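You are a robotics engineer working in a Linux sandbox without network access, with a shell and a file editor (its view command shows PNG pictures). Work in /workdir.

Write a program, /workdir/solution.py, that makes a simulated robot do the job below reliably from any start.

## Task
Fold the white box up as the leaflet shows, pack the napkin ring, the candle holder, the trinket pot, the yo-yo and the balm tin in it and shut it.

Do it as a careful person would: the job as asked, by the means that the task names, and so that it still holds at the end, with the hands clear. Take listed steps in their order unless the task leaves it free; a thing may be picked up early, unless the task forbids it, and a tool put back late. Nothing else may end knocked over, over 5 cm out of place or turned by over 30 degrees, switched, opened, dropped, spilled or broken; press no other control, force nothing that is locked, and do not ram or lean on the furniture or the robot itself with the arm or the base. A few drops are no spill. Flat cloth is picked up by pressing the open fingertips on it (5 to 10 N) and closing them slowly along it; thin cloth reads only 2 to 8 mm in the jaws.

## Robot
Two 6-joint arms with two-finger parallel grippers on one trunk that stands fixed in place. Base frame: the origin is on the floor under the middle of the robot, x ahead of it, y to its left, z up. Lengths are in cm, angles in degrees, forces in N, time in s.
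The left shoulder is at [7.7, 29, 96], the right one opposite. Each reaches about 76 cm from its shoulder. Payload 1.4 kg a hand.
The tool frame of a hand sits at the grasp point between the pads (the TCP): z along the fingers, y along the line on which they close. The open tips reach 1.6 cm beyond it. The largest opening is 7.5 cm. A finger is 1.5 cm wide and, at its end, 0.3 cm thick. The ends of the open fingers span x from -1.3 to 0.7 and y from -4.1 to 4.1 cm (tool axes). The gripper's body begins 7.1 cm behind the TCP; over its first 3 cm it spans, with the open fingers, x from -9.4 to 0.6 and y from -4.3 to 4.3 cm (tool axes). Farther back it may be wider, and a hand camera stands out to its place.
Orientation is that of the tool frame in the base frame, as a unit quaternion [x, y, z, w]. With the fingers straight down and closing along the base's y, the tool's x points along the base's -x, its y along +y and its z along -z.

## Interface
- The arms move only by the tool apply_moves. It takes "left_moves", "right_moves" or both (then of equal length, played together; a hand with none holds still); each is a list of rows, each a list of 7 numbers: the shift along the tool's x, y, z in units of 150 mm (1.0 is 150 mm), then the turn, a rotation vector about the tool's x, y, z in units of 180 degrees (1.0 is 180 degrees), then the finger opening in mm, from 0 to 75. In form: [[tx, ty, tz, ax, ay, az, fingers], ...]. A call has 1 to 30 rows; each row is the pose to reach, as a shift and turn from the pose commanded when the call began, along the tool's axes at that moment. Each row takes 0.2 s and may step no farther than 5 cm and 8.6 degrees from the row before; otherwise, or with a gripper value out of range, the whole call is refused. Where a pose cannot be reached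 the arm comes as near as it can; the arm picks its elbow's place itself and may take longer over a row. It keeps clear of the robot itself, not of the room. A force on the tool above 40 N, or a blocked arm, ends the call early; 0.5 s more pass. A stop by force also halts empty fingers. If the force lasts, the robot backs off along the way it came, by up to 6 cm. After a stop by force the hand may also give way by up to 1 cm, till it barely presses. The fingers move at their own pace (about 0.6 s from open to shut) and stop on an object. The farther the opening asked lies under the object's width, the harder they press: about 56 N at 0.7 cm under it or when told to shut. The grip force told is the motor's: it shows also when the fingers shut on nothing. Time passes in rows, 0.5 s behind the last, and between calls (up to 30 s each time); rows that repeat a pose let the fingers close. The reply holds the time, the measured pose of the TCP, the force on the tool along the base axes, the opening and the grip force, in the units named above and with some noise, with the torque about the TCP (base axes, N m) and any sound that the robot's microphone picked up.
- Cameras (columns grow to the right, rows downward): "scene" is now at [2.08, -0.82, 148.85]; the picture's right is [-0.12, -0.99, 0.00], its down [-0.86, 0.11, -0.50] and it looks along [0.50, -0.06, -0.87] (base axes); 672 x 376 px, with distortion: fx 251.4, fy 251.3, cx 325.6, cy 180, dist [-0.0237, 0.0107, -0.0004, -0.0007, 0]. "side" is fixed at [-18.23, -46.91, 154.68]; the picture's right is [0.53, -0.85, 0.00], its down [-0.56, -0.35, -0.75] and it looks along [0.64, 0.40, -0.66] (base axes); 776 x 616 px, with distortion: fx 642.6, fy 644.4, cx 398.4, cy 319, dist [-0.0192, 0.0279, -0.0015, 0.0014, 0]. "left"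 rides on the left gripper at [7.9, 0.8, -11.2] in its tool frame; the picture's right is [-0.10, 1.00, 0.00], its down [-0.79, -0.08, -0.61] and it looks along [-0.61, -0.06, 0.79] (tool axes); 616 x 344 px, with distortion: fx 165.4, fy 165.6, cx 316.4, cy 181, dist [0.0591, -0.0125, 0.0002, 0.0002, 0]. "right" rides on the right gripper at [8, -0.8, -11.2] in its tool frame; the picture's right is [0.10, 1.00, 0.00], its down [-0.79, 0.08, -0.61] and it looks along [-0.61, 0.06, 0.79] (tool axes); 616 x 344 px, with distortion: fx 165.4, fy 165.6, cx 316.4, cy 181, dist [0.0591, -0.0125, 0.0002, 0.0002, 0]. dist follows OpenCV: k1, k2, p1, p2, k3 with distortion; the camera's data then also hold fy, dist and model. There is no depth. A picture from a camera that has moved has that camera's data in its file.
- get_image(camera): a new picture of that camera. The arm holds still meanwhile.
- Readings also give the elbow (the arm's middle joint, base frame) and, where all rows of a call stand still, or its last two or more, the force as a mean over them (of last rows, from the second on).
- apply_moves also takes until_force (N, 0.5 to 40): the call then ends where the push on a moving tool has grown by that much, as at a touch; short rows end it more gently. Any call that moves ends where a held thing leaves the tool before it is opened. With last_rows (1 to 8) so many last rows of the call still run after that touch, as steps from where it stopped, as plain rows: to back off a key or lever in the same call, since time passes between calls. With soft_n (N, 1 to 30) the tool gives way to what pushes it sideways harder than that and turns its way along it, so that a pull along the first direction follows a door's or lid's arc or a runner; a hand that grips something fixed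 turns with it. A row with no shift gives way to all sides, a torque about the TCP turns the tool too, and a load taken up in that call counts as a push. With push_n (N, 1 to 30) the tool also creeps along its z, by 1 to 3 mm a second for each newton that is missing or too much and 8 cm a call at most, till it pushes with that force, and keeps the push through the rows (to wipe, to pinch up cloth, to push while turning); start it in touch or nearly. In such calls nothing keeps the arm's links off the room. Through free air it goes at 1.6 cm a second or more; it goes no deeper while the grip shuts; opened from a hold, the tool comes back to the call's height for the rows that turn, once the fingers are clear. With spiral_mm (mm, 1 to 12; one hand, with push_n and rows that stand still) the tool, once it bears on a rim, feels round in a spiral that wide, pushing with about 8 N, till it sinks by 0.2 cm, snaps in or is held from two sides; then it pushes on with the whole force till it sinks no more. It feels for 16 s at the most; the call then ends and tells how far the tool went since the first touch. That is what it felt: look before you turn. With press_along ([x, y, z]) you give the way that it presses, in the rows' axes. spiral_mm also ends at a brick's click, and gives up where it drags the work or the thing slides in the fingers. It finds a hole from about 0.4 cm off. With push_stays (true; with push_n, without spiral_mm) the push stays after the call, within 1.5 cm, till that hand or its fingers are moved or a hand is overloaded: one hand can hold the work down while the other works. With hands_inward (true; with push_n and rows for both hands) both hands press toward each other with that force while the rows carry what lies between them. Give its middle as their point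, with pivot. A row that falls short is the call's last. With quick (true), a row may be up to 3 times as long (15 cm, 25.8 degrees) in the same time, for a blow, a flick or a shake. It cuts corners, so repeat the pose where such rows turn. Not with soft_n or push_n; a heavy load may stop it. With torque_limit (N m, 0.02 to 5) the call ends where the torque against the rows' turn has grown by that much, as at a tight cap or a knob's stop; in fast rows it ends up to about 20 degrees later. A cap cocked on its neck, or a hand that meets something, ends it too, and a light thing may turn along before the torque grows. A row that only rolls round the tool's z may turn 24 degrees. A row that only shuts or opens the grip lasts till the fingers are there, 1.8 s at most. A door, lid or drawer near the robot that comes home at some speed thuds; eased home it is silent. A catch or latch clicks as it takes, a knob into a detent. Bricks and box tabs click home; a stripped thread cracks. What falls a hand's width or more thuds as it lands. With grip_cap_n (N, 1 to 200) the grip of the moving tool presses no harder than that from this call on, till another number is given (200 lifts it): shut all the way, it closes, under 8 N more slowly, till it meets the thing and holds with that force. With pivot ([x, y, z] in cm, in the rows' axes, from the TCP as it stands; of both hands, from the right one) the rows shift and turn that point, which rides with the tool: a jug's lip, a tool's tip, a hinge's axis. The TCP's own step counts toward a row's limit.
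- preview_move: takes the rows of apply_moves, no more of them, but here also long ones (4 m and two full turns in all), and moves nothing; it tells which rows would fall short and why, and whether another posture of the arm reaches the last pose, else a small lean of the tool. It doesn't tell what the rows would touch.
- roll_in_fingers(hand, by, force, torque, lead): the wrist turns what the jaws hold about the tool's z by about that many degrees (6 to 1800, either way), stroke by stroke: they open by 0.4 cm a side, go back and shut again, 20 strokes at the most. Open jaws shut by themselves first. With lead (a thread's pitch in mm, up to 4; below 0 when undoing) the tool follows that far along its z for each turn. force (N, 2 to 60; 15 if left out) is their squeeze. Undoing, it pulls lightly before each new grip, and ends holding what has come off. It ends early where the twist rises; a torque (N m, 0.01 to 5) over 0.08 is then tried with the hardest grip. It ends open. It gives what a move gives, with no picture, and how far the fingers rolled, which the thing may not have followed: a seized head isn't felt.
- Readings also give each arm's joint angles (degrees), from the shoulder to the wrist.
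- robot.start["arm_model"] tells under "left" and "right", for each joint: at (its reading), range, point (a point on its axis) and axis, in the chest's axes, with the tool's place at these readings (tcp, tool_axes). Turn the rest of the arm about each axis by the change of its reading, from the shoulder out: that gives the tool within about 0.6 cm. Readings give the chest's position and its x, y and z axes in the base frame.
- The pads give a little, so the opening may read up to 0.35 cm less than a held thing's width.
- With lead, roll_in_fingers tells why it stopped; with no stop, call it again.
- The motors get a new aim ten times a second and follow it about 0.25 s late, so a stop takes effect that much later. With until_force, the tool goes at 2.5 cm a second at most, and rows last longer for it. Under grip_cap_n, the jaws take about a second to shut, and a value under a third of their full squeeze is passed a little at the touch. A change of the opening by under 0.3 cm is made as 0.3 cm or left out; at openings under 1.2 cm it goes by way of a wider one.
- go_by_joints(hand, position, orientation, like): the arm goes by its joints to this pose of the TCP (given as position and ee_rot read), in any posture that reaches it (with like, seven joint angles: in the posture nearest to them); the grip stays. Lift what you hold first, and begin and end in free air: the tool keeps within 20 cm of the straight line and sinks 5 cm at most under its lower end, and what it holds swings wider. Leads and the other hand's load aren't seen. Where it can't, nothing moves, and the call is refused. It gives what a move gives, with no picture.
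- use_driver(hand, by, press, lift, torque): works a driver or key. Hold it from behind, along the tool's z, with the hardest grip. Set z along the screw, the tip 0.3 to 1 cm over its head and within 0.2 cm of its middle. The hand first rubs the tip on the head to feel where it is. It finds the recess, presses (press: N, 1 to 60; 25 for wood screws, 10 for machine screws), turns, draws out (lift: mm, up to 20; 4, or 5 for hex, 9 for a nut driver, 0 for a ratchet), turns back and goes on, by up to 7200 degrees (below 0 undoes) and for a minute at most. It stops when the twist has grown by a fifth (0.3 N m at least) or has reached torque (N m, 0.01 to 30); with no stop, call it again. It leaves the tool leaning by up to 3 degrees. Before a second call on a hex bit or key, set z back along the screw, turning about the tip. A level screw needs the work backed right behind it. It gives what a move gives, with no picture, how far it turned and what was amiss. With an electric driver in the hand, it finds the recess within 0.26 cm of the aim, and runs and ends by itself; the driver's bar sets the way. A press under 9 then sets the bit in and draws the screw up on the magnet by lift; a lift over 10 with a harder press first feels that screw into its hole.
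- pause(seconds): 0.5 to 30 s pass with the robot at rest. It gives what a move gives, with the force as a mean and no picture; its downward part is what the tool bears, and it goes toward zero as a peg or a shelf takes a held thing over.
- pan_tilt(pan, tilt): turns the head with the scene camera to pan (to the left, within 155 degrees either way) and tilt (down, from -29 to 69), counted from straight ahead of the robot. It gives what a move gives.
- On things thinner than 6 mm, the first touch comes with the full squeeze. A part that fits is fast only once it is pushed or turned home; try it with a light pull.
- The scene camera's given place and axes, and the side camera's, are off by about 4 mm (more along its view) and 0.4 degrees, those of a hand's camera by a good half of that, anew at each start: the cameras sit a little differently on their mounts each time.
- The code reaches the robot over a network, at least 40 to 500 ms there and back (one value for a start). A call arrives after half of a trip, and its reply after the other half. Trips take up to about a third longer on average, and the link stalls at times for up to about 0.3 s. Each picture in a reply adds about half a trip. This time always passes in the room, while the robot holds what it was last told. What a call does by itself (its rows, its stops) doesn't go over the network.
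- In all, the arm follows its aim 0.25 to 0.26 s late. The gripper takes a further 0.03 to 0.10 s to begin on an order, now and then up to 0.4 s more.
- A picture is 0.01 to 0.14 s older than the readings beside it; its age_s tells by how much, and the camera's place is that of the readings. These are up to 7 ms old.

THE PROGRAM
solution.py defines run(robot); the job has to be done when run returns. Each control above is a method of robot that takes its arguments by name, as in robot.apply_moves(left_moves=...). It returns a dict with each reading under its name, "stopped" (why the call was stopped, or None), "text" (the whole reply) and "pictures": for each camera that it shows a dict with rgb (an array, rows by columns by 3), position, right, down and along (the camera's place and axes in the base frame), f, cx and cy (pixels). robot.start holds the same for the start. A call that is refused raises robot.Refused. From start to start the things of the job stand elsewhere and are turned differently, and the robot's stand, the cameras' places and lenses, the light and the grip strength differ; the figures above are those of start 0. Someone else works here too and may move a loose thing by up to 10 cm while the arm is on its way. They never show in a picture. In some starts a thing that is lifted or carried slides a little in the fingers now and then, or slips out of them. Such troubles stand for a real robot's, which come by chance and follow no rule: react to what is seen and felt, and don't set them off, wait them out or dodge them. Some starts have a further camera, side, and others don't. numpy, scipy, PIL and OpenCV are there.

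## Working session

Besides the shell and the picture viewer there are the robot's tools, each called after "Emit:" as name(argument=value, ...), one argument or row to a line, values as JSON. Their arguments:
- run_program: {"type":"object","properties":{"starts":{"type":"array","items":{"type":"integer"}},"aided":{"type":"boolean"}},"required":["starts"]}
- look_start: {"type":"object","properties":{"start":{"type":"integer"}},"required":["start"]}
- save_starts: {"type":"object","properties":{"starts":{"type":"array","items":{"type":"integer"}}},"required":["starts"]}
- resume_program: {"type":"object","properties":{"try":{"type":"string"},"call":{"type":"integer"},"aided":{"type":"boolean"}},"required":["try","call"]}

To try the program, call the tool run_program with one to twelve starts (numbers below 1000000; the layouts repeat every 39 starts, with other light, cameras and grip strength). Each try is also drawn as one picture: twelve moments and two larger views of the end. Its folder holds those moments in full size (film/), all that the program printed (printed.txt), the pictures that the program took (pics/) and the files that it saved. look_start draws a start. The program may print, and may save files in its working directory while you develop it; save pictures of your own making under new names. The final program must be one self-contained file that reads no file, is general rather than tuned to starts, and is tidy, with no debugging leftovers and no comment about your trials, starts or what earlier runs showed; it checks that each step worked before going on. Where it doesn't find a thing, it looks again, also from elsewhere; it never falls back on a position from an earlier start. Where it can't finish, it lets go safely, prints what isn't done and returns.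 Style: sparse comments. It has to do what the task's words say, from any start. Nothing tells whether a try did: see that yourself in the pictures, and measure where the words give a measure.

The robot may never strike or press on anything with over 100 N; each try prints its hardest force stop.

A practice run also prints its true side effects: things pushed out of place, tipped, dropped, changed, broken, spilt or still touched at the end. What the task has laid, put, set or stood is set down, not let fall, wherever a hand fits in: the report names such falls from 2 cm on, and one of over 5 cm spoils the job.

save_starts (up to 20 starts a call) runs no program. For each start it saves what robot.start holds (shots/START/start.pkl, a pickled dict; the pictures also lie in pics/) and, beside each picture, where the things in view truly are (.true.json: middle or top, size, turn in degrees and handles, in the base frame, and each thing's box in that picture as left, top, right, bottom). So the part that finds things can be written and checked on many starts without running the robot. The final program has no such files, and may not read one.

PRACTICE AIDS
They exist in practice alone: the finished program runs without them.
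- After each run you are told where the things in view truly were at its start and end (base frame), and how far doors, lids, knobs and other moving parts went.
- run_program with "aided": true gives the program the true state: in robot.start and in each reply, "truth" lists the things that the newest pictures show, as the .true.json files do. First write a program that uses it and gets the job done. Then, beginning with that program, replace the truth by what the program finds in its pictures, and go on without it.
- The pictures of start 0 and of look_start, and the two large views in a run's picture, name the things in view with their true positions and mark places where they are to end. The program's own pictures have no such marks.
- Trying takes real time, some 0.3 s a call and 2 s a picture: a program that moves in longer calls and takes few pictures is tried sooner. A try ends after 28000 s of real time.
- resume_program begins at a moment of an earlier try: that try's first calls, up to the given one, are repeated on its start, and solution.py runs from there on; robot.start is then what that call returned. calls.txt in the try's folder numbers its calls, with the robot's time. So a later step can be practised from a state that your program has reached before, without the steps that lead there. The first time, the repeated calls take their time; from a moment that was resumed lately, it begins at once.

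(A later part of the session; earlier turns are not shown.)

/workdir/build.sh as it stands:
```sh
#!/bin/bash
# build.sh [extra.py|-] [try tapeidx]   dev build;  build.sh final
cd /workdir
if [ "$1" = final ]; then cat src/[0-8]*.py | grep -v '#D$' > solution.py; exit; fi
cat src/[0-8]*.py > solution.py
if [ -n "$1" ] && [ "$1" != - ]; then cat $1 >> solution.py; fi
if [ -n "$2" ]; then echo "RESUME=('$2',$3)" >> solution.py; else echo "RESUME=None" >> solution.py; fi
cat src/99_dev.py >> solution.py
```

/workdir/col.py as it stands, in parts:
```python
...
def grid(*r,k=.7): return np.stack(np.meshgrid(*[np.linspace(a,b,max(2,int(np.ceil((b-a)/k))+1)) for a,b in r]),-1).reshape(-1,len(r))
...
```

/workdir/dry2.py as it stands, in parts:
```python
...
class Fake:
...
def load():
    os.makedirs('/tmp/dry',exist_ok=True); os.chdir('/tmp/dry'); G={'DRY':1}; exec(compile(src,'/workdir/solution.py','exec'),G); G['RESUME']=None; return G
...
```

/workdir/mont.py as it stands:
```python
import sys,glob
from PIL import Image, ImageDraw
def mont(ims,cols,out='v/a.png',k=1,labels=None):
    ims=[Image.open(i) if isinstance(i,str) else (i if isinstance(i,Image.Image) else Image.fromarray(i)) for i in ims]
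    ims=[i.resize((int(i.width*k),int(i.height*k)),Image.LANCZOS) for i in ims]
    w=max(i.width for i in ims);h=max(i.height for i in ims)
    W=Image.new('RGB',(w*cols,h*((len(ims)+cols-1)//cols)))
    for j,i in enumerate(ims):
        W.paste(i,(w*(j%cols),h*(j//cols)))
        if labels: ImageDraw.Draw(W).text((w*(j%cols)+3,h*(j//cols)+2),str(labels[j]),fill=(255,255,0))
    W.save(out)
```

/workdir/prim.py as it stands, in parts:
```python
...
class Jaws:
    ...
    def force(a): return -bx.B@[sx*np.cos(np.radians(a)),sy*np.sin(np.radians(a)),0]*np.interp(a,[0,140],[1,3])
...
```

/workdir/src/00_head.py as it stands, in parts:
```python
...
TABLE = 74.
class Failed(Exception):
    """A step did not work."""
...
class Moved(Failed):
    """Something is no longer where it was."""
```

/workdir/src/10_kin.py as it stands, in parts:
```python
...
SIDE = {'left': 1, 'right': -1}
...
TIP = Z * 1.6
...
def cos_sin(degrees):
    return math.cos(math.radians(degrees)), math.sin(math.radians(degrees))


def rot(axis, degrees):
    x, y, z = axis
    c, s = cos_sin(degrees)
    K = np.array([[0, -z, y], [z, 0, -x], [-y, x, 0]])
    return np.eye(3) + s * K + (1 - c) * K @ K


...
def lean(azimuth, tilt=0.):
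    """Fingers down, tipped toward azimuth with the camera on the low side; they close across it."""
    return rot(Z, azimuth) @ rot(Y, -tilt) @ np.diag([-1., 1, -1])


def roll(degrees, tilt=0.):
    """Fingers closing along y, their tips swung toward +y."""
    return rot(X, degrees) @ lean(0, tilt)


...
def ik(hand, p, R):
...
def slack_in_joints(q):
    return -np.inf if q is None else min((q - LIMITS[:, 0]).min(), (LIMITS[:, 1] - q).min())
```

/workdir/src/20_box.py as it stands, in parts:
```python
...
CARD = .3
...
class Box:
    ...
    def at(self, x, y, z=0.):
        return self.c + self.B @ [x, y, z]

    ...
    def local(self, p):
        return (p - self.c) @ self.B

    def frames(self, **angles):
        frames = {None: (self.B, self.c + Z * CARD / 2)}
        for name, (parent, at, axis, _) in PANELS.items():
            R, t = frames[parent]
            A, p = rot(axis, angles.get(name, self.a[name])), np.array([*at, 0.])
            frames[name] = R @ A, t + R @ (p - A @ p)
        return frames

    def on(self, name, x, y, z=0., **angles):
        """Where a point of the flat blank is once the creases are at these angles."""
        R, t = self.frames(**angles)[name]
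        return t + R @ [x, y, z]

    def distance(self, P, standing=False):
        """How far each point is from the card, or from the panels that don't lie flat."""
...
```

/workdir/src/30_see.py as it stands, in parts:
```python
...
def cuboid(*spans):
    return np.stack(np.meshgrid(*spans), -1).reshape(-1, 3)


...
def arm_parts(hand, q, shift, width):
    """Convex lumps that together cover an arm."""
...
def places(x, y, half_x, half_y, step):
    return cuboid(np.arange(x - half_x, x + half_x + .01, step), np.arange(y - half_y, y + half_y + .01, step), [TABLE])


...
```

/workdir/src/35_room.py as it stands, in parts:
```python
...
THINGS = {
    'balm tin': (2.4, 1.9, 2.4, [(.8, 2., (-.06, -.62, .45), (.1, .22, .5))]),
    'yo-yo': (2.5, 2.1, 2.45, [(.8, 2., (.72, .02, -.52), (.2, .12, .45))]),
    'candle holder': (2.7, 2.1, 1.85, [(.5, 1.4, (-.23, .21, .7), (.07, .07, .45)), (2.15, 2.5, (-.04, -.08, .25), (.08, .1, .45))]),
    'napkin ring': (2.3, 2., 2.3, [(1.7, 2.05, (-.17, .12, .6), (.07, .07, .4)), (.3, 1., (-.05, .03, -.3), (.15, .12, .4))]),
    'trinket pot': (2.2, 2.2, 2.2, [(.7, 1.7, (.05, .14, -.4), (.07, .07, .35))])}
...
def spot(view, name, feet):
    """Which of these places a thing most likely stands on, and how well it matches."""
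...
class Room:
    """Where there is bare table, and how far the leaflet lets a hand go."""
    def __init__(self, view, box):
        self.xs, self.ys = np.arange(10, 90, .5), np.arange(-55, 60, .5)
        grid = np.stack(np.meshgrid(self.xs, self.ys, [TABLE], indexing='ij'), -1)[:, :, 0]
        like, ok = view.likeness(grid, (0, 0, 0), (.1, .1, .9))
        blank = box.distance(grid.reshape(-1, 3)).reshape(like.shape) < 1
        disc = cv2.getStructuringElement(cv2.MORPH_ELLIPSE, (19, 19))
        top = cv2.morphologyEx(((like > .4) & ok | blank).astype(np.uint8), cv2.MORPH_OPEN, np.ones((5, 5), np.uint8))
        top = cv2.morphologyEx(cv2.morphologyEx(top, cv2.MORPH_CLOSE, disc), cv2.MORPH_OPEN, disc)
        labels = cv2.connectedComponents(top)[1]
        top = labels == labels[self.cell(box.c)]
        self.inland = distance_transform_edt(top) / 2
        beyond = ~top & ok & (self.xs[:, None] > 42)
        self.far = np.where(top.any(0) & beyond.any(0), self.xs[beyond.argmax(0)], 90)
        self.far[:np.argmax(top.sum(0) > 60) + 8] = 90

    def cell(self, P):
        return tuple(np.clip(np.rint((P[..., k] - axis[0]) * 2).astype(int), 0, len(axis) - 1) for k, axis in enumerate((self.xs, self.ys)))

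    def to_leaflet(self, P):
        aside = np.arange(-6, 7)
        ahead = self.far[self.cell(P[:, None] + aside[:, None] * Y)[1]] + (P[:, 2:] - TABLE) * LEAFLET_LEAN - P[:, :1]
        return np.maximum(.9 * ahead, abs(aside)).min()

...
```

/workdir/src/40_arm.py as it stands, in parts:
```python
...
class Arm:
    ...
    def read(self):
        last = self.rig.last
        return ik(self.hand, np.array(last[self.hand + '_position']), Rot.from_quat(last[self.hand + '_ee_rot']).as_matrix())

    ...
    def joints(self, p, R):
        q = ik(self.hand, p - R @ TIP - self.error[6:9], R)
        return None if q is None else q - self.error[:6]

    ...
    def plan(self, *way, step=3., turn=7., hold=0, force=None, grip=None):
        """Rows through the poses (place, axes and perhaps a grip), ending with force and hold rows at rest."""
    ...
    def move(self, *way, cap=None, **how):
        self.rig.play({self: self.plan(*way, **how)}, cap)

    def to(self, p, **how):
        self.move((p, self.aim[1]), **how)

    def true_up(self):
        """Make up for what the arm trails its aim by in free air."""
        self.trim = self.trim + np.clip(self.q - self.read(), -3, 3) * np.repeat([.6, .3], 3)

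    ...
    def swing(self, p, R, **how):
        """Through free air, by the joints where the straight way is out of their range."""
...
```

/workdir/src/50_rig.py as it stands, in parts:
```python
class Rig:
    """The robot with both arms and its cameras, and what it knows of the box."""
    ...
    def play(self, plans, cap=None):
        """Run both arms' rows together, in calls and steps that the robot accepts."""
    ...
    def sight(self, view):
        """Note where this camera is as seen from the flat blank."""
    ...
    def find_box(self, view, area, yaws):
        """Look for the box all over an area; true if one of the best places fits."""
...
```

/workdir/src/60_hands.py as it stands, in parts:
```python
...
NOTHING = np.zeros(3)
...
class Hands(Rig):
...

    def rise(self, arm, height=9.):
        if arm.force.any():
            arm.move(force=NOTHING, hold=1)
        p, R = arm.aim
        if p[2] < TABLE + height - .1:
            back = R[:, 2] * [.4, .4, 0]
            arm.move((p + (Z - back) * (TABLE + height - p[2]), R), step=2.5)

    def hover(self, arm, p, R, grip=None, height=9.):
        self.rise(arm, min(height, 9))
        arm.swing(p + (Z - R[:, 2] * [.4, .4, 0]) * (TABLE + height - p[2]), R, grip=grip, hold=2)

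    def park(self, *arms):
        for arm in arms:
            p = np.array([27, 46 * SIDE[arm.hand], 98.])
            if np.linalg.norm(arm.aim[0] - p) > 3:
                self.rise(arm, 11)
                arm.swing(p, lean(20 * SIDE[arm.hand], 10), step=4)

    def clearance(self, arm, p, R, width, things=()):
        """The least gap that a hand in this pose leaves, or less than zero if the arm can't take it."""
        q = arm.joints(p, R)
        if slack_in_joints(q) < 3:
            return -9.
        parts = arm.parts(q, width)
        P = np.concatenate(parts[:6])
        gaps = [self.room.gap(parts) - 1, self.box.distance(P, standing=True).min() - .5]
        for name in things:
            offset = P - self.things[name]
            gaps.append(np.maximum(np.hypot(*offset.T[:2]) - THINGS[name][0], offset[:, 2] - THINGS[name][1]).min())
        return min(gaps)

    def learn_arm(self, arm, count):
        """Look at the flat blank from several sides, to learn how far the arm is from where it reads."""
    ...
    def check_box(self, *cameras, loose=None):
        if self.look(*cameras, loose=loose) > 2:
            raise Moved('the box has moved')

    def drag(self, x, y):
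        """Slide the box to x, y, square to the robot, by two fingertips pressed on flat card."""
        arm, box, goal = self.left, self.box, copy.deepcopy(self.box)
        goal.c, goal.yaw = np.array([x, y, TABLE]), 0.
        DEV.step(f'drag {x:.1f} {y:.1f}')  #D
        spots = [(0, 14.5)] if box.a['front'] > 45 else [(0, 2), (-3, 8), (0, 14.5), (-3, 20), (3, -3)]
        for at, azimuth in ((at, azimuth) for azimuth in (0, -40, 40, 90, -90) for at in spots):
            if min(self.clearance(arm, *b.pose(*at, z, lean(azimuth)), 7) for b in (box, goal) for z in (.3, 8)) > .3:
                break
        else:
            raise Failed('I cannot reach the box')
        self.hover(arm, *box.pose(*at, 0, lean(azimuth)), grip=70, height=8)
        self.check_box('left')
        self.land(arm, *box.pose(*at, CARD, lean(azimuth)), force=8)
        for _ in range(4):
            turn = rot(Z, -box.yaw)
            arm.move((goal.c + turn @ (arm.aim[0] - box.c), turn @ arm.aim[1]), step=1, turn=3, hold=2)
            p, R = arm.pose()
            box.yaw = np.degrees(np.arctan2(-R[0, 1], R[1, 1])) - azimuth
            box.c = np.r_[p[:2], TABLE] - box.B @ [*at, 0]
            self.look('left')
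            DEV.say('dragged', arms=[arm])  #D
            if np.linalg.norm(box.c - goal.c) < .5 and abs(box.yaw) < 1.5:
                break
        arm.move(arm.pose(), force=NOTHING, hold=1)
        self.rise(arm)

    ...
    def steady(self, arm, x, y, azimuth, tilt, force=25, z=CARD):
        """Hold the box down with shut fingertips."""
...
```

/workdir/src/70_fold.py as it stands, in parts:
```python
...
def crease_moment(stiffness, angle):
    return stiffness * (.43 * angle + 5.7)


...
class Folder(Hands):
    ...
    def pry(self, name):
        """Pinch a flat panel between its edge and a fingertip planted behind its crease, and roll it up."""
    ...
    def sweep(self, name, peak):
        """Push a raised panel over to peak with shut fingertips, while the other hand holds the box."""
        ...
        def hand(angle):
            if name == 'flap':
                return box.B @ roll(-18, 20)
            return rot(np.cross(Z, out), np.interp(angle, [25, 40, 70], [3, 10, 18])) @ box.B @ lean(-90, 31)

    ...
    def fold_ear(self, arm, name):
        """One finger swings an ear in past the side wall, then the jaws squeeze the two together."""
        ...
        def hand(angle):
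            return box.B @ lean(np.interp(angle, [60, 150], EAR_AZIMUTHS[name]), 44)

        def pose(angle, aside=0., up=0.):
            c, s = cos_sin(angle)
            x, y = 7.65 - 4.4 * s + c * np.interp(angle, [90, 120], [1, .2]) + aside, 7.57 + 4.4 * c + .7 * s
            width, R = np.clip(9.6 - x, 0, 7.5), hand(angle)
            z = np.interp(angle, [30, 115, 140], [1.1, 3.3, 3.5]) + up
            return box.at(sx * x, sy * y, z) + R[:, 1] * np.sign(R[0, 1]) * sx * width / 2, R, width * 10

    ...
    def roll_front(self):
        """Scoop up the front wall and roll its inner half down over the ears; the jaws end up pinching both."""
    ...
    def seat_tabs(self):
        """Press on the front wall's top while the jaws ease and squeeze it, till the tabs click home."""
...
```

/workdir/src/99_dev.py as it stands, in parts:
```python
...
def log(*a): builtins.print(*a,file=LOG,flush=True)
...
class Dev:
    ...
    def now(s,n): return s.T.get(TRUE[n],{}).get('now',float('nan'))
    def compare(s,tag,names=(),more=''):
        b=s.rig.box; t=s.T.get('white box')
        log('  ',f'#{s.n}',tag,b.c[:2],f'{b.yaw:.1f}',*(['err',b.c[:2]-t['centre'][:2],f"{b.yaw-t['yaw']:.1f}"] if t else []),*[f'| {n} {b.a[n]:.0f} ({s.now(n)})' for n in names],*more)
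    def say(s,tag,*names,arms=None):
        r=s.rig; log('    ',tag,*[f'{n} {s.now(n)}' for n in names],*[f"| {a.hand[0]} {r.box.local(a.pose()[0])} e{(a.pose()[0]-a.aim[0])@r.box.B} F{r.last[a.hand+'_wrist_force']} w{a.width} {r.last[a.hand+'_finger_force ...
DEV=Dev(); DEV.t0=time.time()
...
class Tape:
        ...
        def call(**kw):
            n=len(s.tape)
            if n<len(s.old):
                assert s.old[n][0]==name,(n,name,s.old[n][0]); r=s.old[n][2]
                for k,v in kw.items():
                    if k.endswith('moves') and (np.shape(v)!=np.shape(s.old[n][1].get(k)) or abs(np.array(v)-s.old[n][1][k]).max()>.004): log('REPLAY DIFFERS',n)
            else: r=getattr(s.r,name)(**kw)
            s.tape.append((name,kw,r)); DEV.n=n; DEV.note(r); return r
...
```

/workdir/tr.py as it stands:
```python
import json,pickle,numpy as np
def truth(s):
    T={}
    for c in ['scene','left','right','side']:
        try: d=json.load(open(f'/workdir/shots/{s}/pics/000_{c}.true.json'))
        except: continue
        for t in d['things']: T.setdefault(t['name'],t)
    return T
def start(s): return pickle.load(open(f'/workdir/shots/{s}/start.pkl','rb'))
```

View /workdir/v/a.png

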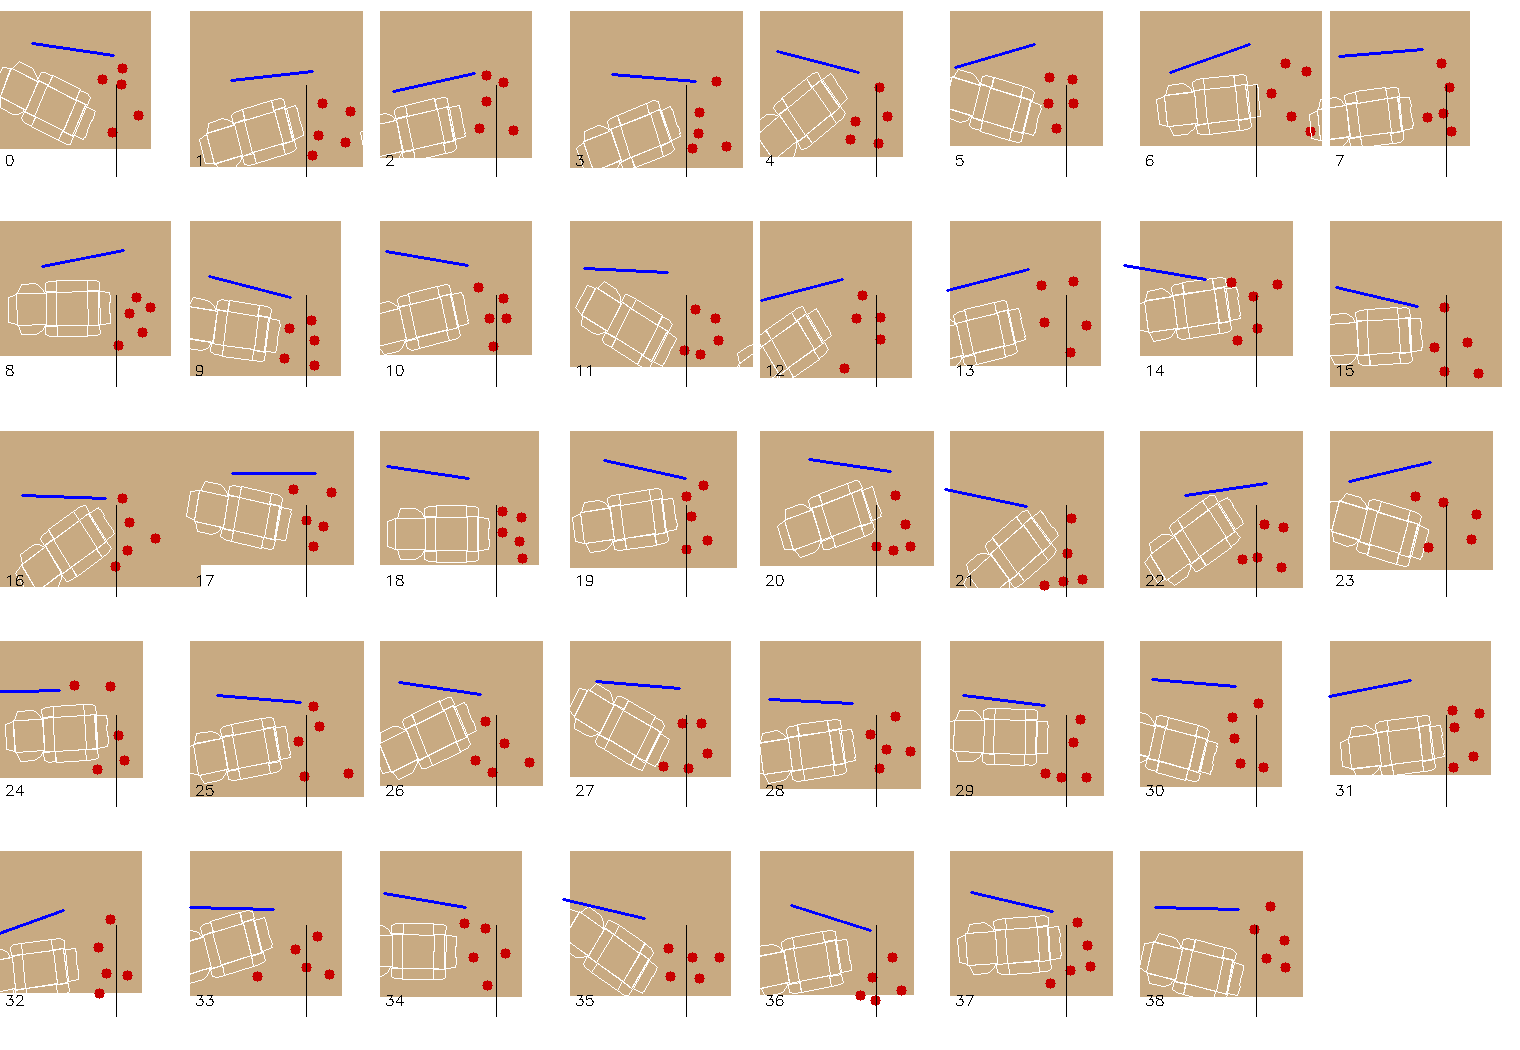

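```bash
cd /workdir && python3 - <<'EOF'
s=open('src/35_room.py').read()
s=s.replace('''        self.far[:np.argmax(top.sum(0) > 60) + 8] = 90
''','''        self.right = self.ys[np.argmax(top.sum(0) > 60)]
        self.far[self.ys < self.right + 4] = 90
        near_top = (distance_transform_edt(~top) < 8) & (self.xs[:, None] < self.far - 1) & (self.ys < 40)
        self.feet = grid[near_top]
''')
open('src/35_room.py','w').write(s)
s=open('src/70_fold.py').read()
s=s.replace("[1.1, 3.3, 3.5]","[1.35, 3.3, 3.5]")
open('src/70_fold.py','w').write(s)
EOF
cat > src/74_pack.py <<'EOF'
# ---------------------------------------------------------------- packing

# the corner of the box that each thing goes to
CORNERS = {'balm tin': (1, 1), 'yo-yo': (-1, 1), 'candle holder': (1, -1), 'napkin ring': (-1, -1), 'trinket pot': (0, 0)}
PACK_TILT = 22  # the fingers taper alike to both sides at this tilt


def bearing(arm, p):
    return np.degrees(np.arctan2(p[1] - 30 * SIDE[arm.hand], p[0] - 6))


class Packer(Folder):
    def locate(self, names):
        """Find things from the head, and from the right hand where that fails."""
        self.park(*self.arms)
        outlooks = [None, ((34, -12, 20), lean(20, 0)), ((40, 2, 20), lean(30, 20)), ((50, -14, 18), lean(15, 30))]
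        for outlook in outlooks:
            if names and outlook:
                self.right.swing(np.add(outlook[0], Z * TABLE), outlook[1], grip=75, hold=2)
            if names:
                view = self.view('right' if outlook else 'scene')
                names = [name for name in names if not self.see(view, name, self.room.feet)]
        if names:
            raise Failed('I cannot find the ' + ' and the '.join(names))

    def see(self, view, name, feet):
        inside = (abs(self.box.local(feet)[:, :2]) < 7).all(1)
        foot, score = spot(view, name, feet + Z * CARD * inside[:, None])
        DEV.thing(name, foot, score, view.told[0])  #D
        if score > .42:
            self.things[name] = foot
        return score > .42

    def grip_pose(self, name, foot, azimuth, tilt):
        return foot + Z * (THINGS[name][1] - 1), lean(azimuth, tilt)

    def best_grip(self, name, foot, arms, tilts, turns=range(-135, 136, 15)):
        """The easiest way for the open fingers to stand around a thing at foot: arm, azimuth and tilt."""
        others, width = [n for n in self.things if n != name], min(7.5, 2 * THINGS[name][0] + 1.5)
        ways = [(abs(tilt - PACK_TILT) / 12 + abs(turn) / 60 + 2 * (arm is self.left), arm, bearing(arm, foot) + turn, tilt)
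                for arm in arms for tilt in tilts for turn in turns]
        best = .15, None
        for _, arm, azimuth, tilt in sorted(ways, key=lambda way: way[0]):
            p, R = self.grip_pose(name, foot, azimuth, tilt)
            gap = self.clearance(arm, p, R, width, others)
            if gap > best[0] and self.clearance(arm, p + (Z - R[:, 2] * [.4, .4, 0]) * 8, R, 7.5) > .3:
                best = gap, (arm, azimuth, tilt)
                if gap > .7:
                    break
        return best[1]

    def holds(self, arm, name):
        return abs(arm.width - 2 * THINGS[name][0] + .1) < .5

    def pick(self, name, arm, azimuth, tilt):
        DEV.step(f'pick {name} {arm.hand} {azimuth:.0f} {tilt}')  #D
        radius, height = THINGS[name][:2]
        was, width = self.things[name], min(75, 20 * radius + 15)
        self.hover(arm, *self.grip_pose(name, was, azimuth, tilt), grip=75)
        if not self.see(self.view(arm.hand), name, was + cuboid(np.arange(-13, 13, .4), np.arange(-13, 13, .4), [0.])):
            self.locate([name])
            raise Moved(f'the {name} is not where it was')
        if np.linalg.norm(self.things[name] - was) > 1.8:
            raise Moved(f'the {name} has moved')
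        p, R = self.grip_pose(name, self.things[name], azimuth, tilt)
        arm.move((p + Z * 2.3, R), grip=width, step=2, hold=2, cap=15)
        arm.true_up()
        arm.to(p, step=.8, hold=1)
        arm.move(grip=0, hold=7)
        DEV.say('gripped', arms=[arm])  #D
        if not self.holds(arm, name):
            arm.move(grip=width, hold=3)
            raise Moved(f'the {name} is not in the fingers')
        self.carried = arm, name

    def carry(self, arm, name, foot, azimuth, tilt, height):
        """Bring the held thing over foot at that height, set it down and open the jaws a little."""
        p, R = self.grip_pose(name, foot, azimuth, tilt)
        start, held = arm.aim
        arm.trim = np.zeros(6)
        far = np.linalg.norm(p - start)
        low = start + (p - start) * max(0, 1 - 17 / far) + Z * min(height, 3.2)
        for way in ([(start + Z * min(height, 3.2), held), (low, R if far > 30 else held)],
                    [(np.r_[low[:2], start[2] + height], arm.aim[1] if far < 30 else R), (p + Z * height, R)], [(p + Z * 1.1, R)]):
            arm.move(*way, step=2, turn=5, hold=2)
            DEV.say('carry', arms=[arm])  #D
            if not self.holds(arm, name):
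                self.carried = None
                arm.move(grip=75, hold=3)
                self.locate([name])
                raise Moved(f'the {name} has slipped out')
            arm.true_up()
        arm.to(p, step=.4, hold=2)
        DEV.thing(name, foot, 0, 'down')  #D
        arm.move(grip=20 * THINGS[name][0] + 5, hold=4)
        self.things[name], self.carried = foot, None

    def shift(self, name, fits):
        """Move a thing to the nearest bare place that fits and where the right hand can take it again."""
        way = self.best_grip(name, self.things[name], self.arms, (PACK_TILT, 10, 0, 32, 40, 47))
        if way is None:
            raise Failed(f'I cannot reach the {name}')
        arm, _, tilt = way
        feet = self.room.feet[(self.room.inland[self.room.cell(self.room.feet)] > 4) & (self.room.feet[:, 0] > 28)][::3]
        apart = np.min([np.linalg.norm(feet - p, axis=1) for n, p in self.things.items() if n != name], 0)
        cost = np.linalg.norm(feet - self.things[name], axis=1) + 5 * np.maximum(0, 9 - apart)
        good = (apart > 6) & fits(feet) & (np.linalg.norm(feet[:, :2] - [6, -30], axis=1) < 54)
        for foot in feet[good][np.argsort(cost[good])][:120:3]:
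            down = self.best_grip(name, foot, [arm], [tilt], range(-90, 91, 30))
            if down and self.best_grip(name, foot, [self.right], [PACK_TILT], range(-90, 91, 30)):
                break
        else:
            raise Failed(f'there is no room for the {name}')
        self.park(*(other for other in self.arms if other is not arm))
        self.pick(name, *way)
        DEV.step(f'shift {name} to {foot[:2]}')  #D
        self.carry(arm, name, foot, down[1], tilt, 7 if self.box.a['side L'] > 10 else 3.2)
        arm.move(grip=min(75, 20 * THINGS[name][0] + 15), hold=1)
        self.rise(arm)

    def pack(self, name):
        """The fingers don't fit into a corner, so a thing is set down short of it and pushed there."""
        arm, box, (sx, sy), radius = self.right, self.box, CORNERS[name], THINGS[name][0]
        way = self.best_grip(name, self.things[name], [arm], [PACK_TILT])
        if way is None:
            self.shift(name, lambda feet: box.distance(feet) > 8)
            raise Moved(f'the {name} needed another grip')
        self.pick(name, *way)
        DEV.step('pack ' + name)  #D
        y = {-1: radius - 6.3, 0: .35, 1: 7 - radius}[sy]
        self.carry(arm, name, box.at(2.5 * sx, y, CARD), box.yaw + 90, PACK_TILT, 6.4)
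        if sx:
            half, R = radius + .25, box.B @ rot(Y, -19 * sx) @ lean(90, PACK_TILT)
            p = box.at(sx * (6.4 - 2 * radius), y, 1.2) - R[:, 1] * sx * half
            arm.move((p, R), step=.3, turn=3, hold=2)
            self.things[name] = box.at(sx * (6.35 - radius), y, CARD)
            DEV.thing(name, self.things[name], 0, 'pushed')  #D
            arm.move((p - box.B @ X * .25 * sx + Z * .3, R), (p - box.B @ X * sx * 2 + Z * 6, R), step=1)
        self.hover(arm, *box.pose(0, 0, 0, lean(90, PACK_TILT)), grip=75, height=11)
        self.look('right')
        DEV.thing(name, self.things[name], 0, 'left')  #D


EOF
cat > src/77_close.py <<'EOF'
# ---------------------------------------------------------------- shutting

class Closer(Packer):
    def behind_lid(self, back, lid, r=4.8):
        return self.box.on('lid', 0, 13.02 + r, -.2, back=back, lid=lid)

    def lift_lid(self):
        """Lift back wall and lid by the flap, so that a finger fits under them."""
        arm, box = self.left, self.box
        DEV.step('lift', 'flap', 'lid', 'back')  #D

        def pinch(share, out=2.4):
            back, lid, flap = 42 * share, 28 * share, box.a['flap'] - 8 * share
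            return box.on('flap', 0, 27.8 + out, back=back, lid=lid, flap=flap), box.B @ roll(back + lid + flap - 90, 25)

        self.hover(arm, *pinch(0, 8), grip=25)
        self.check_box('left', loose={'flap': (20, 100)})
        arm.move(pinch(0, 8), pinch(0, 5.5), hold=2, cap=10)
        arm.true_up()
        arm.move(pinch(0), step=.8)
        arm.move(grip=0, hold=6)
        DEV.say('pinched', 'flap', arms=[arm])  #D
        if not .1 < arm.width < 1:
            raise Failed('the flap is not in the fingers')
        arm.move(*map(pinch, np.linspace(.1, 1, 10)), step=1.2, turn=4, hold=2)
        DEV.say('lifted', 'back', 'lid', 'flap', arms=[arm])  #D
        arm.move(*map(pinch, np.linspace(.9, .5, 5)), step=1.5, turn=5)
        arm.move(grip=30, hold=3)
        arm.move(pinch(.47, 7))
        box.a.update(back=16, lid=2)

    def raise_lid(self):
        """Stand the back wall up once, so that it stays half way, and remain behind the lid."""
        arm, box = self.left, self.box
        DEV.step('raise', 'flap', 'lid', 'back', 'wing L', 'wing R')  #D
        arm.trim = np.zeros(6)
        arm.move(box.pose(0, 35, 12, roll(-30)), box.pose(0, 33, 3, roll(-55)), grip=0, cap=200)
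        arm.move(box.pose(0, 25, 2, roll(-57)), box.pose(0, 23, 6, roll(-64)), box.pose(0, 21, 9, roll(-68)), step=1.2)
        arm.move(box.pose(0, 15, 12, roll(-68)), box.pose(0, 11, 10.5, roll(-65)), step=1.2, hold=1, force=box.B @ [0, -3, 0])
        arm.move((self.behind_lid(66, 29, 4.5), box.B @ roll(-62)), (self.behind_lid(80, 32, 4.5), box.B @ roll(-60)),
                 step=.6, hold=2, force=box.B @ [0, -5, -1])
        DEV.say('up', 'back', 'lid')  #D
        arm.move((self.behind_lid(50, 18, 4.5), box.B @ roll(-65)), step=1, hold=1, force=NOTHING)
        box.a.update(back=57, lid=3)

    def straddle(self, slope):
        """One fingertip on the back wall and one on the lid, which rises by slope."""
        top, low = self.behind_lid(90, 90 - slope), self.box.at(0, 8.1, 4.2)
        _, y, z = (top - low) @ self.box.B
        return (top + low) / 2, self.box.B @ roll(np.degrees(np.arctan2(-z, -y))), 10 * math.hypot(y, z)

    def bring_lid_over(self):
        """The right fingers keep the box from sliding while the left ones tip the lid over it."""
        left, right, box = self.left, self.right, self.box
        DEV.step('over', 'flap', 'lid', 'back', 'front', 'wing L', 'wing R')  #D

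        def pose(back, lid, swing, width):
            R = box.B @ roll(-swing)
            return self.behind_lid(back, lid) + R[:, 1] * width / 2, R, width * 10

        self.rise(right)
        right.move(box.pose(0, -13, 10, roll(40)), box.pose(0, -10.5, 4.2, roll(55)), step=2, hold=2)
        right.true_up()
        right.to(box.at(0, -8.3, 4.2), step=.6, hold=1)
        left.move(*(pose(50, 14, 65, width) for width in (1.5, 3, 4.5, 6)), step=.5, hold=1)
        for stage, down in (((85, 25, 60, 6.6), 1), ((90, 42, 56, 6.6), 2), ((90, 55, 47, 6), 3)):
            self.play({left: left.plan(pose(*stage), step=.6, turn=3, hold=2, force=box.B @ [0, -3, -down]),
                       right: right.plan(hold=2, force=box.B @ [0, 3, 0])})
            DEV.say(stage, 'back', 'lid')  #D
        left.move(self.straddle(31), step=.5, turn=3, hold=2, force=box.B @ [0, -4, -3])
        box.a.update(back=90, lid=61)
        self.play({left: left.plan(hold=2, force=box.B @ [0, -1, -3]),
                   right: right.plan(box.pose(0, -13, 6, roll(55)), box.pose(0, -14, 14, roll(55)), hold=2, force=NOTHING)})
        self.look('scene', 'right', loose={'lid': (20, 86), 'flap': (30, 90)})

    def tuck(self):
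        """The right jaws bend the flap under and take the lid down, the left ones push back and finish."""
        left, right, box = self.left, self.right, self.box
        DEV.step('tuck', 'flap', 'lid', 'back', 'front', 'wing L', 'wing R')  #D
        slope, rest, R = 90 - box.a['lid'], box.a['flap'], box.B @ roll(55)

        def at_flap(slope, flap, off=.15):
            return box.on('flap', 0, 30.3, -off, back=90, lid=90 - slope, flap=flap) + R[:, 1] * 1.5, R

        def push(slope, flap, left_slope):
            size = min(.5 * (flap - rest), crease_moment(.5, flap)) / 2.5
            c, s = cos_sin(slope)
            self.play({left: left.plan(self.straddle(left_slope), step=.3, turn=2, hold=3, force=box.B @ [0, -size * c, -3]),
                       right: right.plan(at_flap(slope, flap), step=.3, hold=3, force=box.B @ [0, c, -.7 * s] * size)})
            DEV.say(f'e{slope:.0f} f{flap:.0f}', 'back', 'lid', 'flap')  #D

        if not 20 < slope < 42:
            raise Failed('the lid does not come over')
        right.move(at_flap(slope, rest, 1.2), grip=30, hold=2)
        right.true_up()
        right.contact = TIP - Y * 1.5
        for flap in (rest, 75, 95, 112):
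            push(slope, max(flap, rest), 31)
        for slope, flap in ((22, 110), (17, 107), (14, 104), (12, 102)):
            push(slope, flap, slope + 3)
        self.play({left: left.plan(hold=4, force=box.B @ [0, -2, -6]),
                   right: right.plan((at_flap(12, 90, 1.5)[0] + Z * .3, R), step=.3, hold=2, force=NOTHING)})
        DEV.say('let go', 'back', 'lid', 'flap')  #D
        right.move(box.pose(0, -11, 11, roll(45)), grip=0)
        left.move(self.straddle(3), step=.3, turn=2, hold=3, force=box.B @ [0, -2, -7])
        DEV.say('down', 'back', 'lid', 'flap')  #D
        box.a.update(lid=88, flap=90)

    def press_shut(self):
        left, right, box = self.left, self.right, self.box
        DEV.step('press', 'flap', 'lid', 'back', 'front', 'rim', 'inner', 'wing L', 'wing R')  #D
        right.contact = TIP
        right.move(box.pose(0, -5.3, 10, roll(30)), hold=2)
        right.true_up()
        right.to(box.at(0, -5.3, 5.3), step=.5, hold=3)
        DEV.say('pressed', 'back', 'lid', 'flap')  #D
        left.move(force=NOTHING, hold=1)
        left.move((left.aim[0] + box.B @ [0, 2, 3], left.aim[1]), box.pose(0, 18, 14, roll(-20)))
        right.to(box.at(0, -5.3, 9), step=.5)
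        box.a.update(back=89, lid=91, flap=89)


EOF
cat > src/80_main.py <<'EOF'
# ---------------------------------------------------------------- the job

class Job(Closer):
    def __init__(self, robot):
        super().__init__(robot)
        self.room, self.things, self.carried, self.tray_y = None, {}, None, 18.

    def survey(self):
        DEV.step('survey')  #D
        self.park(*self.arms)
        for pan, tilt in ((10, 60), (25, 55), (-5, 55)):
            self.call('pan_tilt', pan=pan, tilt=tilt)
            view = self.view('scene')
            if self.find_box(view, places(42, 15, 21, 33, 1.5), np.arange(-180, 180, 6)):
                break
        else:
            raise Failed('I cannot find the box')
        self.box_places.append(np.r_[self.box.c[:2], self.box.yaw])
        self.sight(view)
        self.room = Room(view, self.box)
        self.learn_arm(self.left, 2)
        self.learn_arm(self.right, 2)
        self.room = Room(self.view('scene'), self.box)
        self.tray_y = np.clip(self.room.right + 43, 18, 21)

    def station_x(self, y):
        return min(38.5, self.room.far[abs(self.room.ys - y) < 9].min() - 16.5)

    def station(self, y):
        x = self.station_x(self.tray_y)
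        for _ in range(3):
            if np.linalg.norm(self.box.c[:2] - [x, y]) < 1.2 and abs(self.box.yaw) < 3:
                return
            self.park(self.right)
            self.drag(x, y)

    def clear_things(self):
        x, y = self.station_x(self.tray_y), self.tray_y
        swept = [copy.deepcopy(self.box) for _ in range(7)]
        for box, t in zip(swept, np.linspace(0, 1, 7)):
            box.c[:2], box.yaw = box.c[:2] + t * ([x, y] - box.c[:2]), box.yaw * (1 - t)

        def fits(feet):
            return (feet[:, 1] < y - 24.5 - 3 * (feet[:, 0] < 27)) & (np.min([box.distance(feet) for box in swept], 0) > 4.2)

        self.locate(list(THINGS))
        for name in sorted(THINGS, key=lambda name: self.things[name][1]):
            foot = self.things[name]
            if not fits(foot[None] - Y * .7)[0] or not self.best_grip(name, foot, [self.right], [PACK_TILT]):
                self.shift(name, fits)

    def run(self):
        left, right, box = self.left, self.right, self.box
        self.survey()
        self.clear_things()
        self.station(self.tray_y)
        self.park(*self.arms)
        self.look('scene')
        self.box_places.append(np.r_[box.c[:2], box.yaw])
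        self.sight(self.view('scene'))
        self.learn_arm(right, 4)
        self.learn_arm(left, 6)
        for name in ('inner', 'side R', 'side L'):
            self.pry(name)
        self.hover(left, *box.pose(-11, 8, 0, lean(-85, 30)))
        self.steady(right, 4, -2, 78, 40)
        self.sweep('side L', 165)
        self.hover(left, *box.pose(11, 10, 0, lean(-90, 30)))
        self.steady(right, -3, -2, 80, 38)
        self.sweep('side R', 165)
        self.hover(left, *box.pose(0, 12, 0, lean(-75, 44)))
        self.steady(right, 0, -5.5, 85, 35)
        for name in ('back ear L', 'back ear R'):
            self.fold_ear(left, name)
        self.hover(right, *box.pose(0, -16, 0, lean(90, 44)))
        self.steady(left, 0, 3.7, -88, 31)
        for name in ('front ear L', 'front ear R'):
            self.fold_ear(right, name)
        self.roll_front()
        self.seat_tabs()
        self.park(right)
        self.station(10)
        self.park(left)
        self.locate(list(THINGS))
        for name in THINGS:
            self.pack(name)
        self.station(-1.5)
        for name in ('flap', 'wing R', 'wing L'):
            self.pry(name)
        self.hover(left, *box.pose(-11, 28, 0, lean(-85, 30)))
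        self.steady(right, 3, 17, 72, 29)
        self.sweep('wing L', 174)
        self.hover(left, *box.pose(11, 30, 0, lean(-90, 30)))
        self.steady(right, -4, 16.5, 84, 31)
        self.sweep('wing R', 174)
        self.sweep('flap', 100)
        self.hover(left, *box.pose(0, 36, 0, roll(-37, 25)))
        self.steady(right, 0, .3, 88, 42, force=18, z=2.5)
        self.lift_lid()
        self.raise_lid()
        self.bring_lid_over()
        self.tuck()
        self.press_shut()
        self.park(*self.arms)
        self.look('scene', loose={'lid': (30, 100)})


def run(robot):
    Job(robot).run()
EOF
python3 - <<'EOF'
s=open('/workdir/src/99_dev.py').read()
a=s.index("    def compare(s,"); b=s.index("    def say(s,")
s=s[:a]+'''    def looked(s,cams,share,count,moved,names):
        b=s.rig.box; t=s.T.get('white box')
        log('  ',f'#{s.n} look',*[c[0] for c in cams],f'{share:.2f}/{count} moved {moved:.2f}',b.c[:2],f'{b.yaw:.1f}',*(['err',b.c[:2]-t['centre'][:2],f"{b.yaw-t['yaw']:.1f}"] if t else []),*[f'| {n} {b.a[n]:.0f} ({s.now(n)})' for n in names])
    def thing(s,name,foot,score,tag):
        b=s.rig.box; t=s.T.get(name); w=s.T.get('white box')
        log('  ',f'#{s.n}',tag,name,foot,f'{score:.2f}',*(['err',foot[:2]-t['centre'][:2],'in box',(np.array(t['centre'])-w['centre'])@rot(Z,w['yaw']),'tilt',t['tilt']] if t and w else []))
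'''+s[b:]
open('/workdir/src/99_dev.py','w').write(s)
EOF
cat > dry3.py <<'EOF'
# dry run of the whole job with vision stubbed; prints clearances per step
import sys,pickle,os,copy,numpy as np
from scipy.spatial import cKDTree
from dry2 import Fake,load,tr
Ls=pickle.load(open('/workdir/layouts.pkl','rb'))
SELF=[(0,.8,.3,5),(1,8.2,7.1,2.9),(2,1.5,.5,3),(3,-3.5,-5.8,6.7),(3,8.8,-12,1),(0,-23.8,1.6,9.3),(0,-5.5,-.7,4),(1,5.8,6.7,3.1),(2,-4.5,-2.4,3.6)]
SR=np.array([v[3] for v in SELF]); SK=np.array([v[0]==3 for v in SELF])
def one(s,only=None,quiet=False):
    G=load(); g=type('g',(),G); f=Fake(s); l=Ls[s]; Rig=G['Rig']; DEV=G['DEV']; rot=G['rot']; X,Y,Z=np.eye(3); TH=G['THINGS']
    def find(self,*a): self.box.c[:2]=l['box'][:2]; self.box.yaw=l['box'][2]; return True
    def room(self,view,box):
        self.xs,self.ys=np.arange(10,90,.5),np.arange(-55,60,.5); grid=np.stack(np.meshgrid(self.xs,self.ys,[74.],indexing='ij'),-1)[:,:,0]
        x,y,a=l['leaf']; over=np.maximum(0,abs(self.ys-y)-20.6); self.far=np.minimum(90,x-(self.ys-y)*np.tan(np.radians(a))+over*5)
        top=(grid[...,0]>max(21,min(l['front'],l['box'][0]-11)))&(grid[...,1]>max(-41,l['right']))&(grid[...,0]<self.far); self.right=l['right']
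        self.inland=G['distance_transform_edt'](top)/2; self.feet=grid[top&(grid[...,1]<40)]
    def look(self,*c,loose=None):
        for n in loose or {}:
            if DEV.tag.startswith('pry') and self.box.a[n]<10 and f.pried==DEV.tag: self.box.a[n]=22
            f.pried=DEV.tag
        return 0
    def see(self,view,name,feet): self.things.setdefault(name,np.r_[l['items'][name],74.]); return True
    f.pried=0; Rig.find_box=find; Rig.sight=lambda *a:1; Rig.look=look; Rig.view=lambda *a:0; G['Room'].__init__=room; G['Packer'].see=see; G['Packer'].holds=lambda *a:True
    def spheres(h,q):
        p,R,J,_=G['chain'](h,q); sg=G['SIDE'][h]; A=rot(Z,-sg*q[0])@rot(Y,q[1]+q[2]-90); W=A@rot(Y,q[3]); V=W@rot(Z,sg*(q[4]-90))
        F=[(A,J[3]),(W,J[3]),(V,J[4]),(R,p)]; return np.array([F[k][1]+F[k][0]@[x,0,z] for k,x,z,r in SELF])
    OUT={}
    def hook(r,kw):
        j=DEV.rig; tag=DEV.tag
        for h in G['SIDE']:
            if h+'_moves' in kw and kw[h+'_moves'][-1][6]==0 and tag.startswith(('pry','lift')): r[h+'_width']=5.2 if tag[0]=='p' else .3
        if tag=='seat': r['heard']='click, click' if j.right.grip==12.5 else ''
        if j.room is None or only is None or not tag.startswith(only): return
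        o=OUT.setdefault(tag,{}); n=len(next(iter(DEV.chunk.values())))
        def note(k,d,w=''):
            if d<o.get(k,(99,))[0]: o[k]=(round(float(d),1),w)
        for i in range(n-1,-1,-2):
            P={};S={}
            for a in j.arms:
                q,w=(DEV.chunk[a.hand][i][7:],DEV.chunk[a.hand][i][6]/10) if a.hand in DEV.chunk else (a.q,a.grip/10)
                parts=a.parts(q,w); P[a.hand]=np.concatenate(parts[:6]); S[a.hand]=spheres(a.hand,q); H=P[a.hand]
                if a.hand not in DEV.chunk: continue
                m=np.minimum(q-G['LIMITS'][:,0],G['LIMITS'][:,1]-q); note('lim',m.min()/4,a.hand[0]+str(m.argmin()+1))
                note('leaf',j.room.to_leaflet(np.concatenate(parts[:6]+parts[8:])),a.hand[0])
                note('plat',np.linalg.norm(np.maximum(0,np.c_[H[:,0]-17.3,abs(H[:,1])-45.5,abs(H[:,2]-86.5)-3]),axis=1).min(),a.hand[0])
                note('table',np.concatenate(parts[2:6])[:,2].min()-74,a.hand[0])
                b=copy.deepcopy(j.box); fr=b.frames()
                for nm,walls in zip(G['PANELS'],G['PANEL_WALLS']):
                    if nm not in DEV.touch and any(abs(b.a[x])>3 for x in G['lineage'](nm)):
                        Q=(H-fr[nm][1])@fr[nm][0]; note('box',np.hypot(np.maximum(0,(Q[:,:2]@walls[:,:2].T+walls[:,2]).max(1)),Q[:,2]).min()-.15,a.hand[0]+' '+nm)
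                for nm,p in j.things.items():
                    if nm not in tag and abs(j.box.local(p)[:2]).max()>7.5 and p[2]<74.1 or tag.startswith('pack') and nm not in tag:
                        d=H-p; note('thing',np.maximum(np.hypot(d[:,0],d[:,1])-TH[nm][0],d[:,2]-TH[nm][1]).min(),a.hand[0]+' '+nm)
            note('hands',cKDTree(P['left']).query(P['right'],distance_upper_bound=9)[0].min())
            note('self',(np.linalg.norm(S['left'][:,None]-S['right'][None],axis=2)-SR[:,None]-SR[None]+50*(SK[:,None]&SK[None])).min())
    f.hook=hook; G['run'](f); t=open('log.txt').read()
    for k,o in OUT.items():
        o=' '.join(f'{a} {d}({w})' for a,(d,w) in o.items() if d<LIMIT)
        if o: print(f'  {k:22}',o)
    print(s,'dry ok, t=',round(f.now['time_s']),'shifts',t.count('== shift'),'drags',t.count('== drag')) if 'Traceback' not in t else print(s,DEV.tag,'\n'.join(x for x in t[t.index('Traceback'):].splitlines() if '^^' not in x and '~~' not in x)[-420:])
LIMIT=float(os.environ.get('LIMIT',1.5))
if __name__=='__main__':
    only=os.environ.get('ONLY'); only=None if only is None else tuple(only.split(','))
    for s in map(int,sys.argv[1:]): one(s,only)
EOF
./build.sh && time ONLY= python3 dry3.py 28
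```

```text
CRASH
  steady right 4 -2      box 1.2(r inner)
  steady right -3 -2     box 0.7(r side L)
  sweep side R           lim 1.4(l4) hands 1.4()
  steady right 0 -5.5    box 0.7(r side L)
  ear back ear L         plat 0.8(l)
  steady left 0 3.7      box 0.8(l back ear R)
  ear front ear L        box 1.2(r inner) thing 0.6(r trinket pot)
  ear front ear R        box 1.2(r inner) thing 0.9(r balm tin)
  front                  plat 0.0(r) box 1.3(r side L) thing 1.3(r trinket pot)
  seat                   plat 0.0(r) box 0.8(l back ear R) hands 1.0()
28 drag 38.5 10.0 
  File "/workdir/solution.py", line 1514, in run
    try: _run(t)
  File "/workdir/solution.py", line 1470, in run
    Job(robot).run()
  File "/workdir/solution.py", line 1443, in run
    self.station(10)
  File "/workdir/solution.py", line 1396, in station
    self.drag(x, y)
  File "/workdir/solution.py", line 851, in drag
    raise Failed('I cannot reach the box')
Failed: I cannot reach the box

END real 3 cpu 3
real	0m3.243s
user	0m3.200s
sys	0m0.082s
```

```bash
cd /workdir && python3 - <<'EOF'
s=open('src/60_hands.py').read()
a=s.index("    def rise(self"); b=s.index("    def park(self")
s=s[:a]+'''    def above(self, arm, p, R, height):
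        """A pose over p, drawn back along the fingers where the arm is at the end of its reach."""
        for back in (0, .4, .8, 1.3):
            top = p + (Z - R[:, 2] * [back, back, 0]) * (TABLE + height - p[2])
            if slack_in_joints(arm.joints(top, R)) > 12 - 7 * back:
                break
        return top, R

    def rise(self, arm, height=9.):
        if arm.force.any():
            arm.move(force=NOTHING, hold=1)
        if arm.aim[0][2] < TABLE + height - .1:
            arm.move(self.above(arm, *arm.aim, height), step=2.5)

    def hover(self, arm, p, R, grip=None, height=9.):
        self.rise(arm, min(height, 9))
        arm.swing(*self.above(arm, p, R, height), grip=grip, hold=2)

'''+s[b:]
s=s.replace("spots = [(0, 14.5)] if","spots = [(0, 16)] if")
open('src/60_hands.py','w').write(s)
s=open('src/74_pack.py').read()
s=s.replace("self.clearance(arm, p + (Z - R[:, 2] * [.4, .4, 0]) * 8, R, 7.5)","self.clearance(arm, *self.above(arm, p, R, 9), 7.5)")
open('src/74_pack.py','w').write(s)
s=open('dry3.py').read()
s=s.replace("[-420:])","[-330:])")
open('dry3.py','w').write(s)
EOF
./build.sh && time ONLY= python3 dry3.py 28
```

```text
CRASH
  steady right 4 -2      box 1.2(r inner)
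  steady right -3 -2     box 0.7(r side L)
  sweep side R           lim 1.3(l4) hands 1.4()
  steady right 0 -5.5    box 0.7(r side L)
  ear back ear L         plat 0.8(l)
  steady left 0 3.7      box 0.8(l back ear R)
  ear front ear L        box 1.2(r inner) thing 0.6(r trinket pot)
  ear front ear R        box 1.2(r inner) thing 0.9(r balm tin)
  front                  plat 1.0(r) box 1.3(r side L) thing 1.3(r trinket pot)
  seat                   plat 1.2(r) box 0.8(l back ear R) hands 0.6() self 1.0()
28 drag 38.5 10.0 on.py", line 1476, in run
    Job(robot).run()
  File "/workdir/solution.py", line 1449, in run
    self.station(10)
  File "/workdir/solution.py", line 1402, in station
    self.drag(x, y)
  File "/workdir/solution.py", line 857, in drag
    raise Failed('I cannot reach the box')
Failed: I cannot reach the box

END real 3 cpu 3
real	0m3.045s
user	0m3.195s
sys	0m0.048s
```

```bash
cd /workdir && cat > t2.py <<'EOF'
exec(open('vs.py').read())
b=Box(); b.c[:2]=38.5,18; b.a.update({'front':90,'rim':81,'inner':98,'side L':89,'side R':89,**{f'{a} ear {c}':88 for a in('front','back') for c in 'LR'}})
for cy in (21,18,10,-1.5):
  b.c[1]=cy
  for az in (0,-40,40,90,-90):
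    o=[]
    for z in (.3,8):
        p,R=b.pose(0,16,z,lean(az)); q=ik('left',p-R@TIP,R)
        if q is None: o.append(None); continue
        parts=arm_parts('left',q,0,7); P=np.concatenate(parts[:6]); o.append((round(slack_in_joints(q)),b.distance(P,True).min().round(1)))
    print(cy,az,o)
EOF
python3 t2.py
```

```text
21 0 [(53, np.float64(2.0)), (38, np.float64(5.7))]
21 -40 [(55, np.float64(0.7)), (40, np.float64(5.8))]
21 40 [(53, np.float64(3.4)), (39, np.float64(5.8))]
21 90 [(47, np.float64(7.0)), (42, np.float64(7.9))]
21 -90 [(23, np.float64(1.0)), (23, np.float64(5.9))]
18 0 [(54, np.float64(2.0)), (39, np.float64(5.7))]
18 -40 [(55, np.float64(0.7)), (40, np.float64(5.8))]
18 40 [(54, np.float64(3.4)), (40, np.float64(5.8))]
18 90 [(42, np.float64(7.0)), (42, np.float64(7.9))]
18 -90 [(29, np.float64(1.0)), (29, np.float64(5.9))]
10 0 [(54, np.float64(2.0)), (39, np.float64(5.7))]
10 -40 [(54, np.float64(0.7)), (40, np.float64(5.8))]
10 40 [(55, np.float64(3.4)), (40, np.float64(5.8))]
10 90 [(29, np.float64(7.0)), (29, np.float64(7.9))]
10 -90 [(42, np.float64(1.0)), (42, np.float64(5.9))]
-1.5 0 [(49, np.float64(2.0)), (35, np.float64(5.7))]
-1.5 -40 [(49, np.float64(0.7)), (35, np.float64(5.8))]
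-1.5 40 [(52, np.float64(3.4)), (38, np.float64(5.8))]
-1.5 90 [(9, np.float64(7.0)), (9, np.float64(7.9))]
-1.5 -90 [(52, np.float64(1.0)), (38, np.float64(5.9))]
```

```bash
cd /workdir && python3 - <<'EOF'
s=open('src/60_hands.py').read()
s=s.replace("def clearance(self, arm, p, R, width, things=()):","def clearance(self, arm, p, R, width, things=(), box=None):")
s=s.replace("self.box.distance(P, standing=True)","(box or self.box).distance(P, standing=True)")
s=s.replace("lean(azimuth)), 7) for b in","lean(azimuth)), 7, box=b) for b in")
open('src/60_hands.py','w').write(s)
EOF
./build.sh && time ONLY=pack,pick,drag,pry,sweep,steady,lift,raise,over,tuck,press python3 dry3.py 28
```

```text
CRASH
  steady right 4 -2      box 1.2(r inner)
  steady right -3 -2     box 0.7(r side L)
  sweep side R           lim 1.3(l4) hands 1.4()
  steady right 0 -5.5    box 0.7(r side L)
  steady left 0 3.7      box 0.8(l back ear R)
  drag 38.5 10.0         box -0.1(l back ear R)
28 pack balm tin   arm.move(*way, step=2, turn=5, hold=2)
  File "/workdir/solution.py", line 592, in move
    self.rig.play({self: self.plan(*way, **how)}, cap)
  File "/workdir/solution.py", line 581, in plan
    raise Blocked(f'the {self.hand} arm cannot reach {np.round(p)}')
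Blocked: the right arm cannot reach [41. 15. 82.]

END real 2 cpu 3
real	0m2.471s
user	0m2.568s
sys	0m0.031s
```

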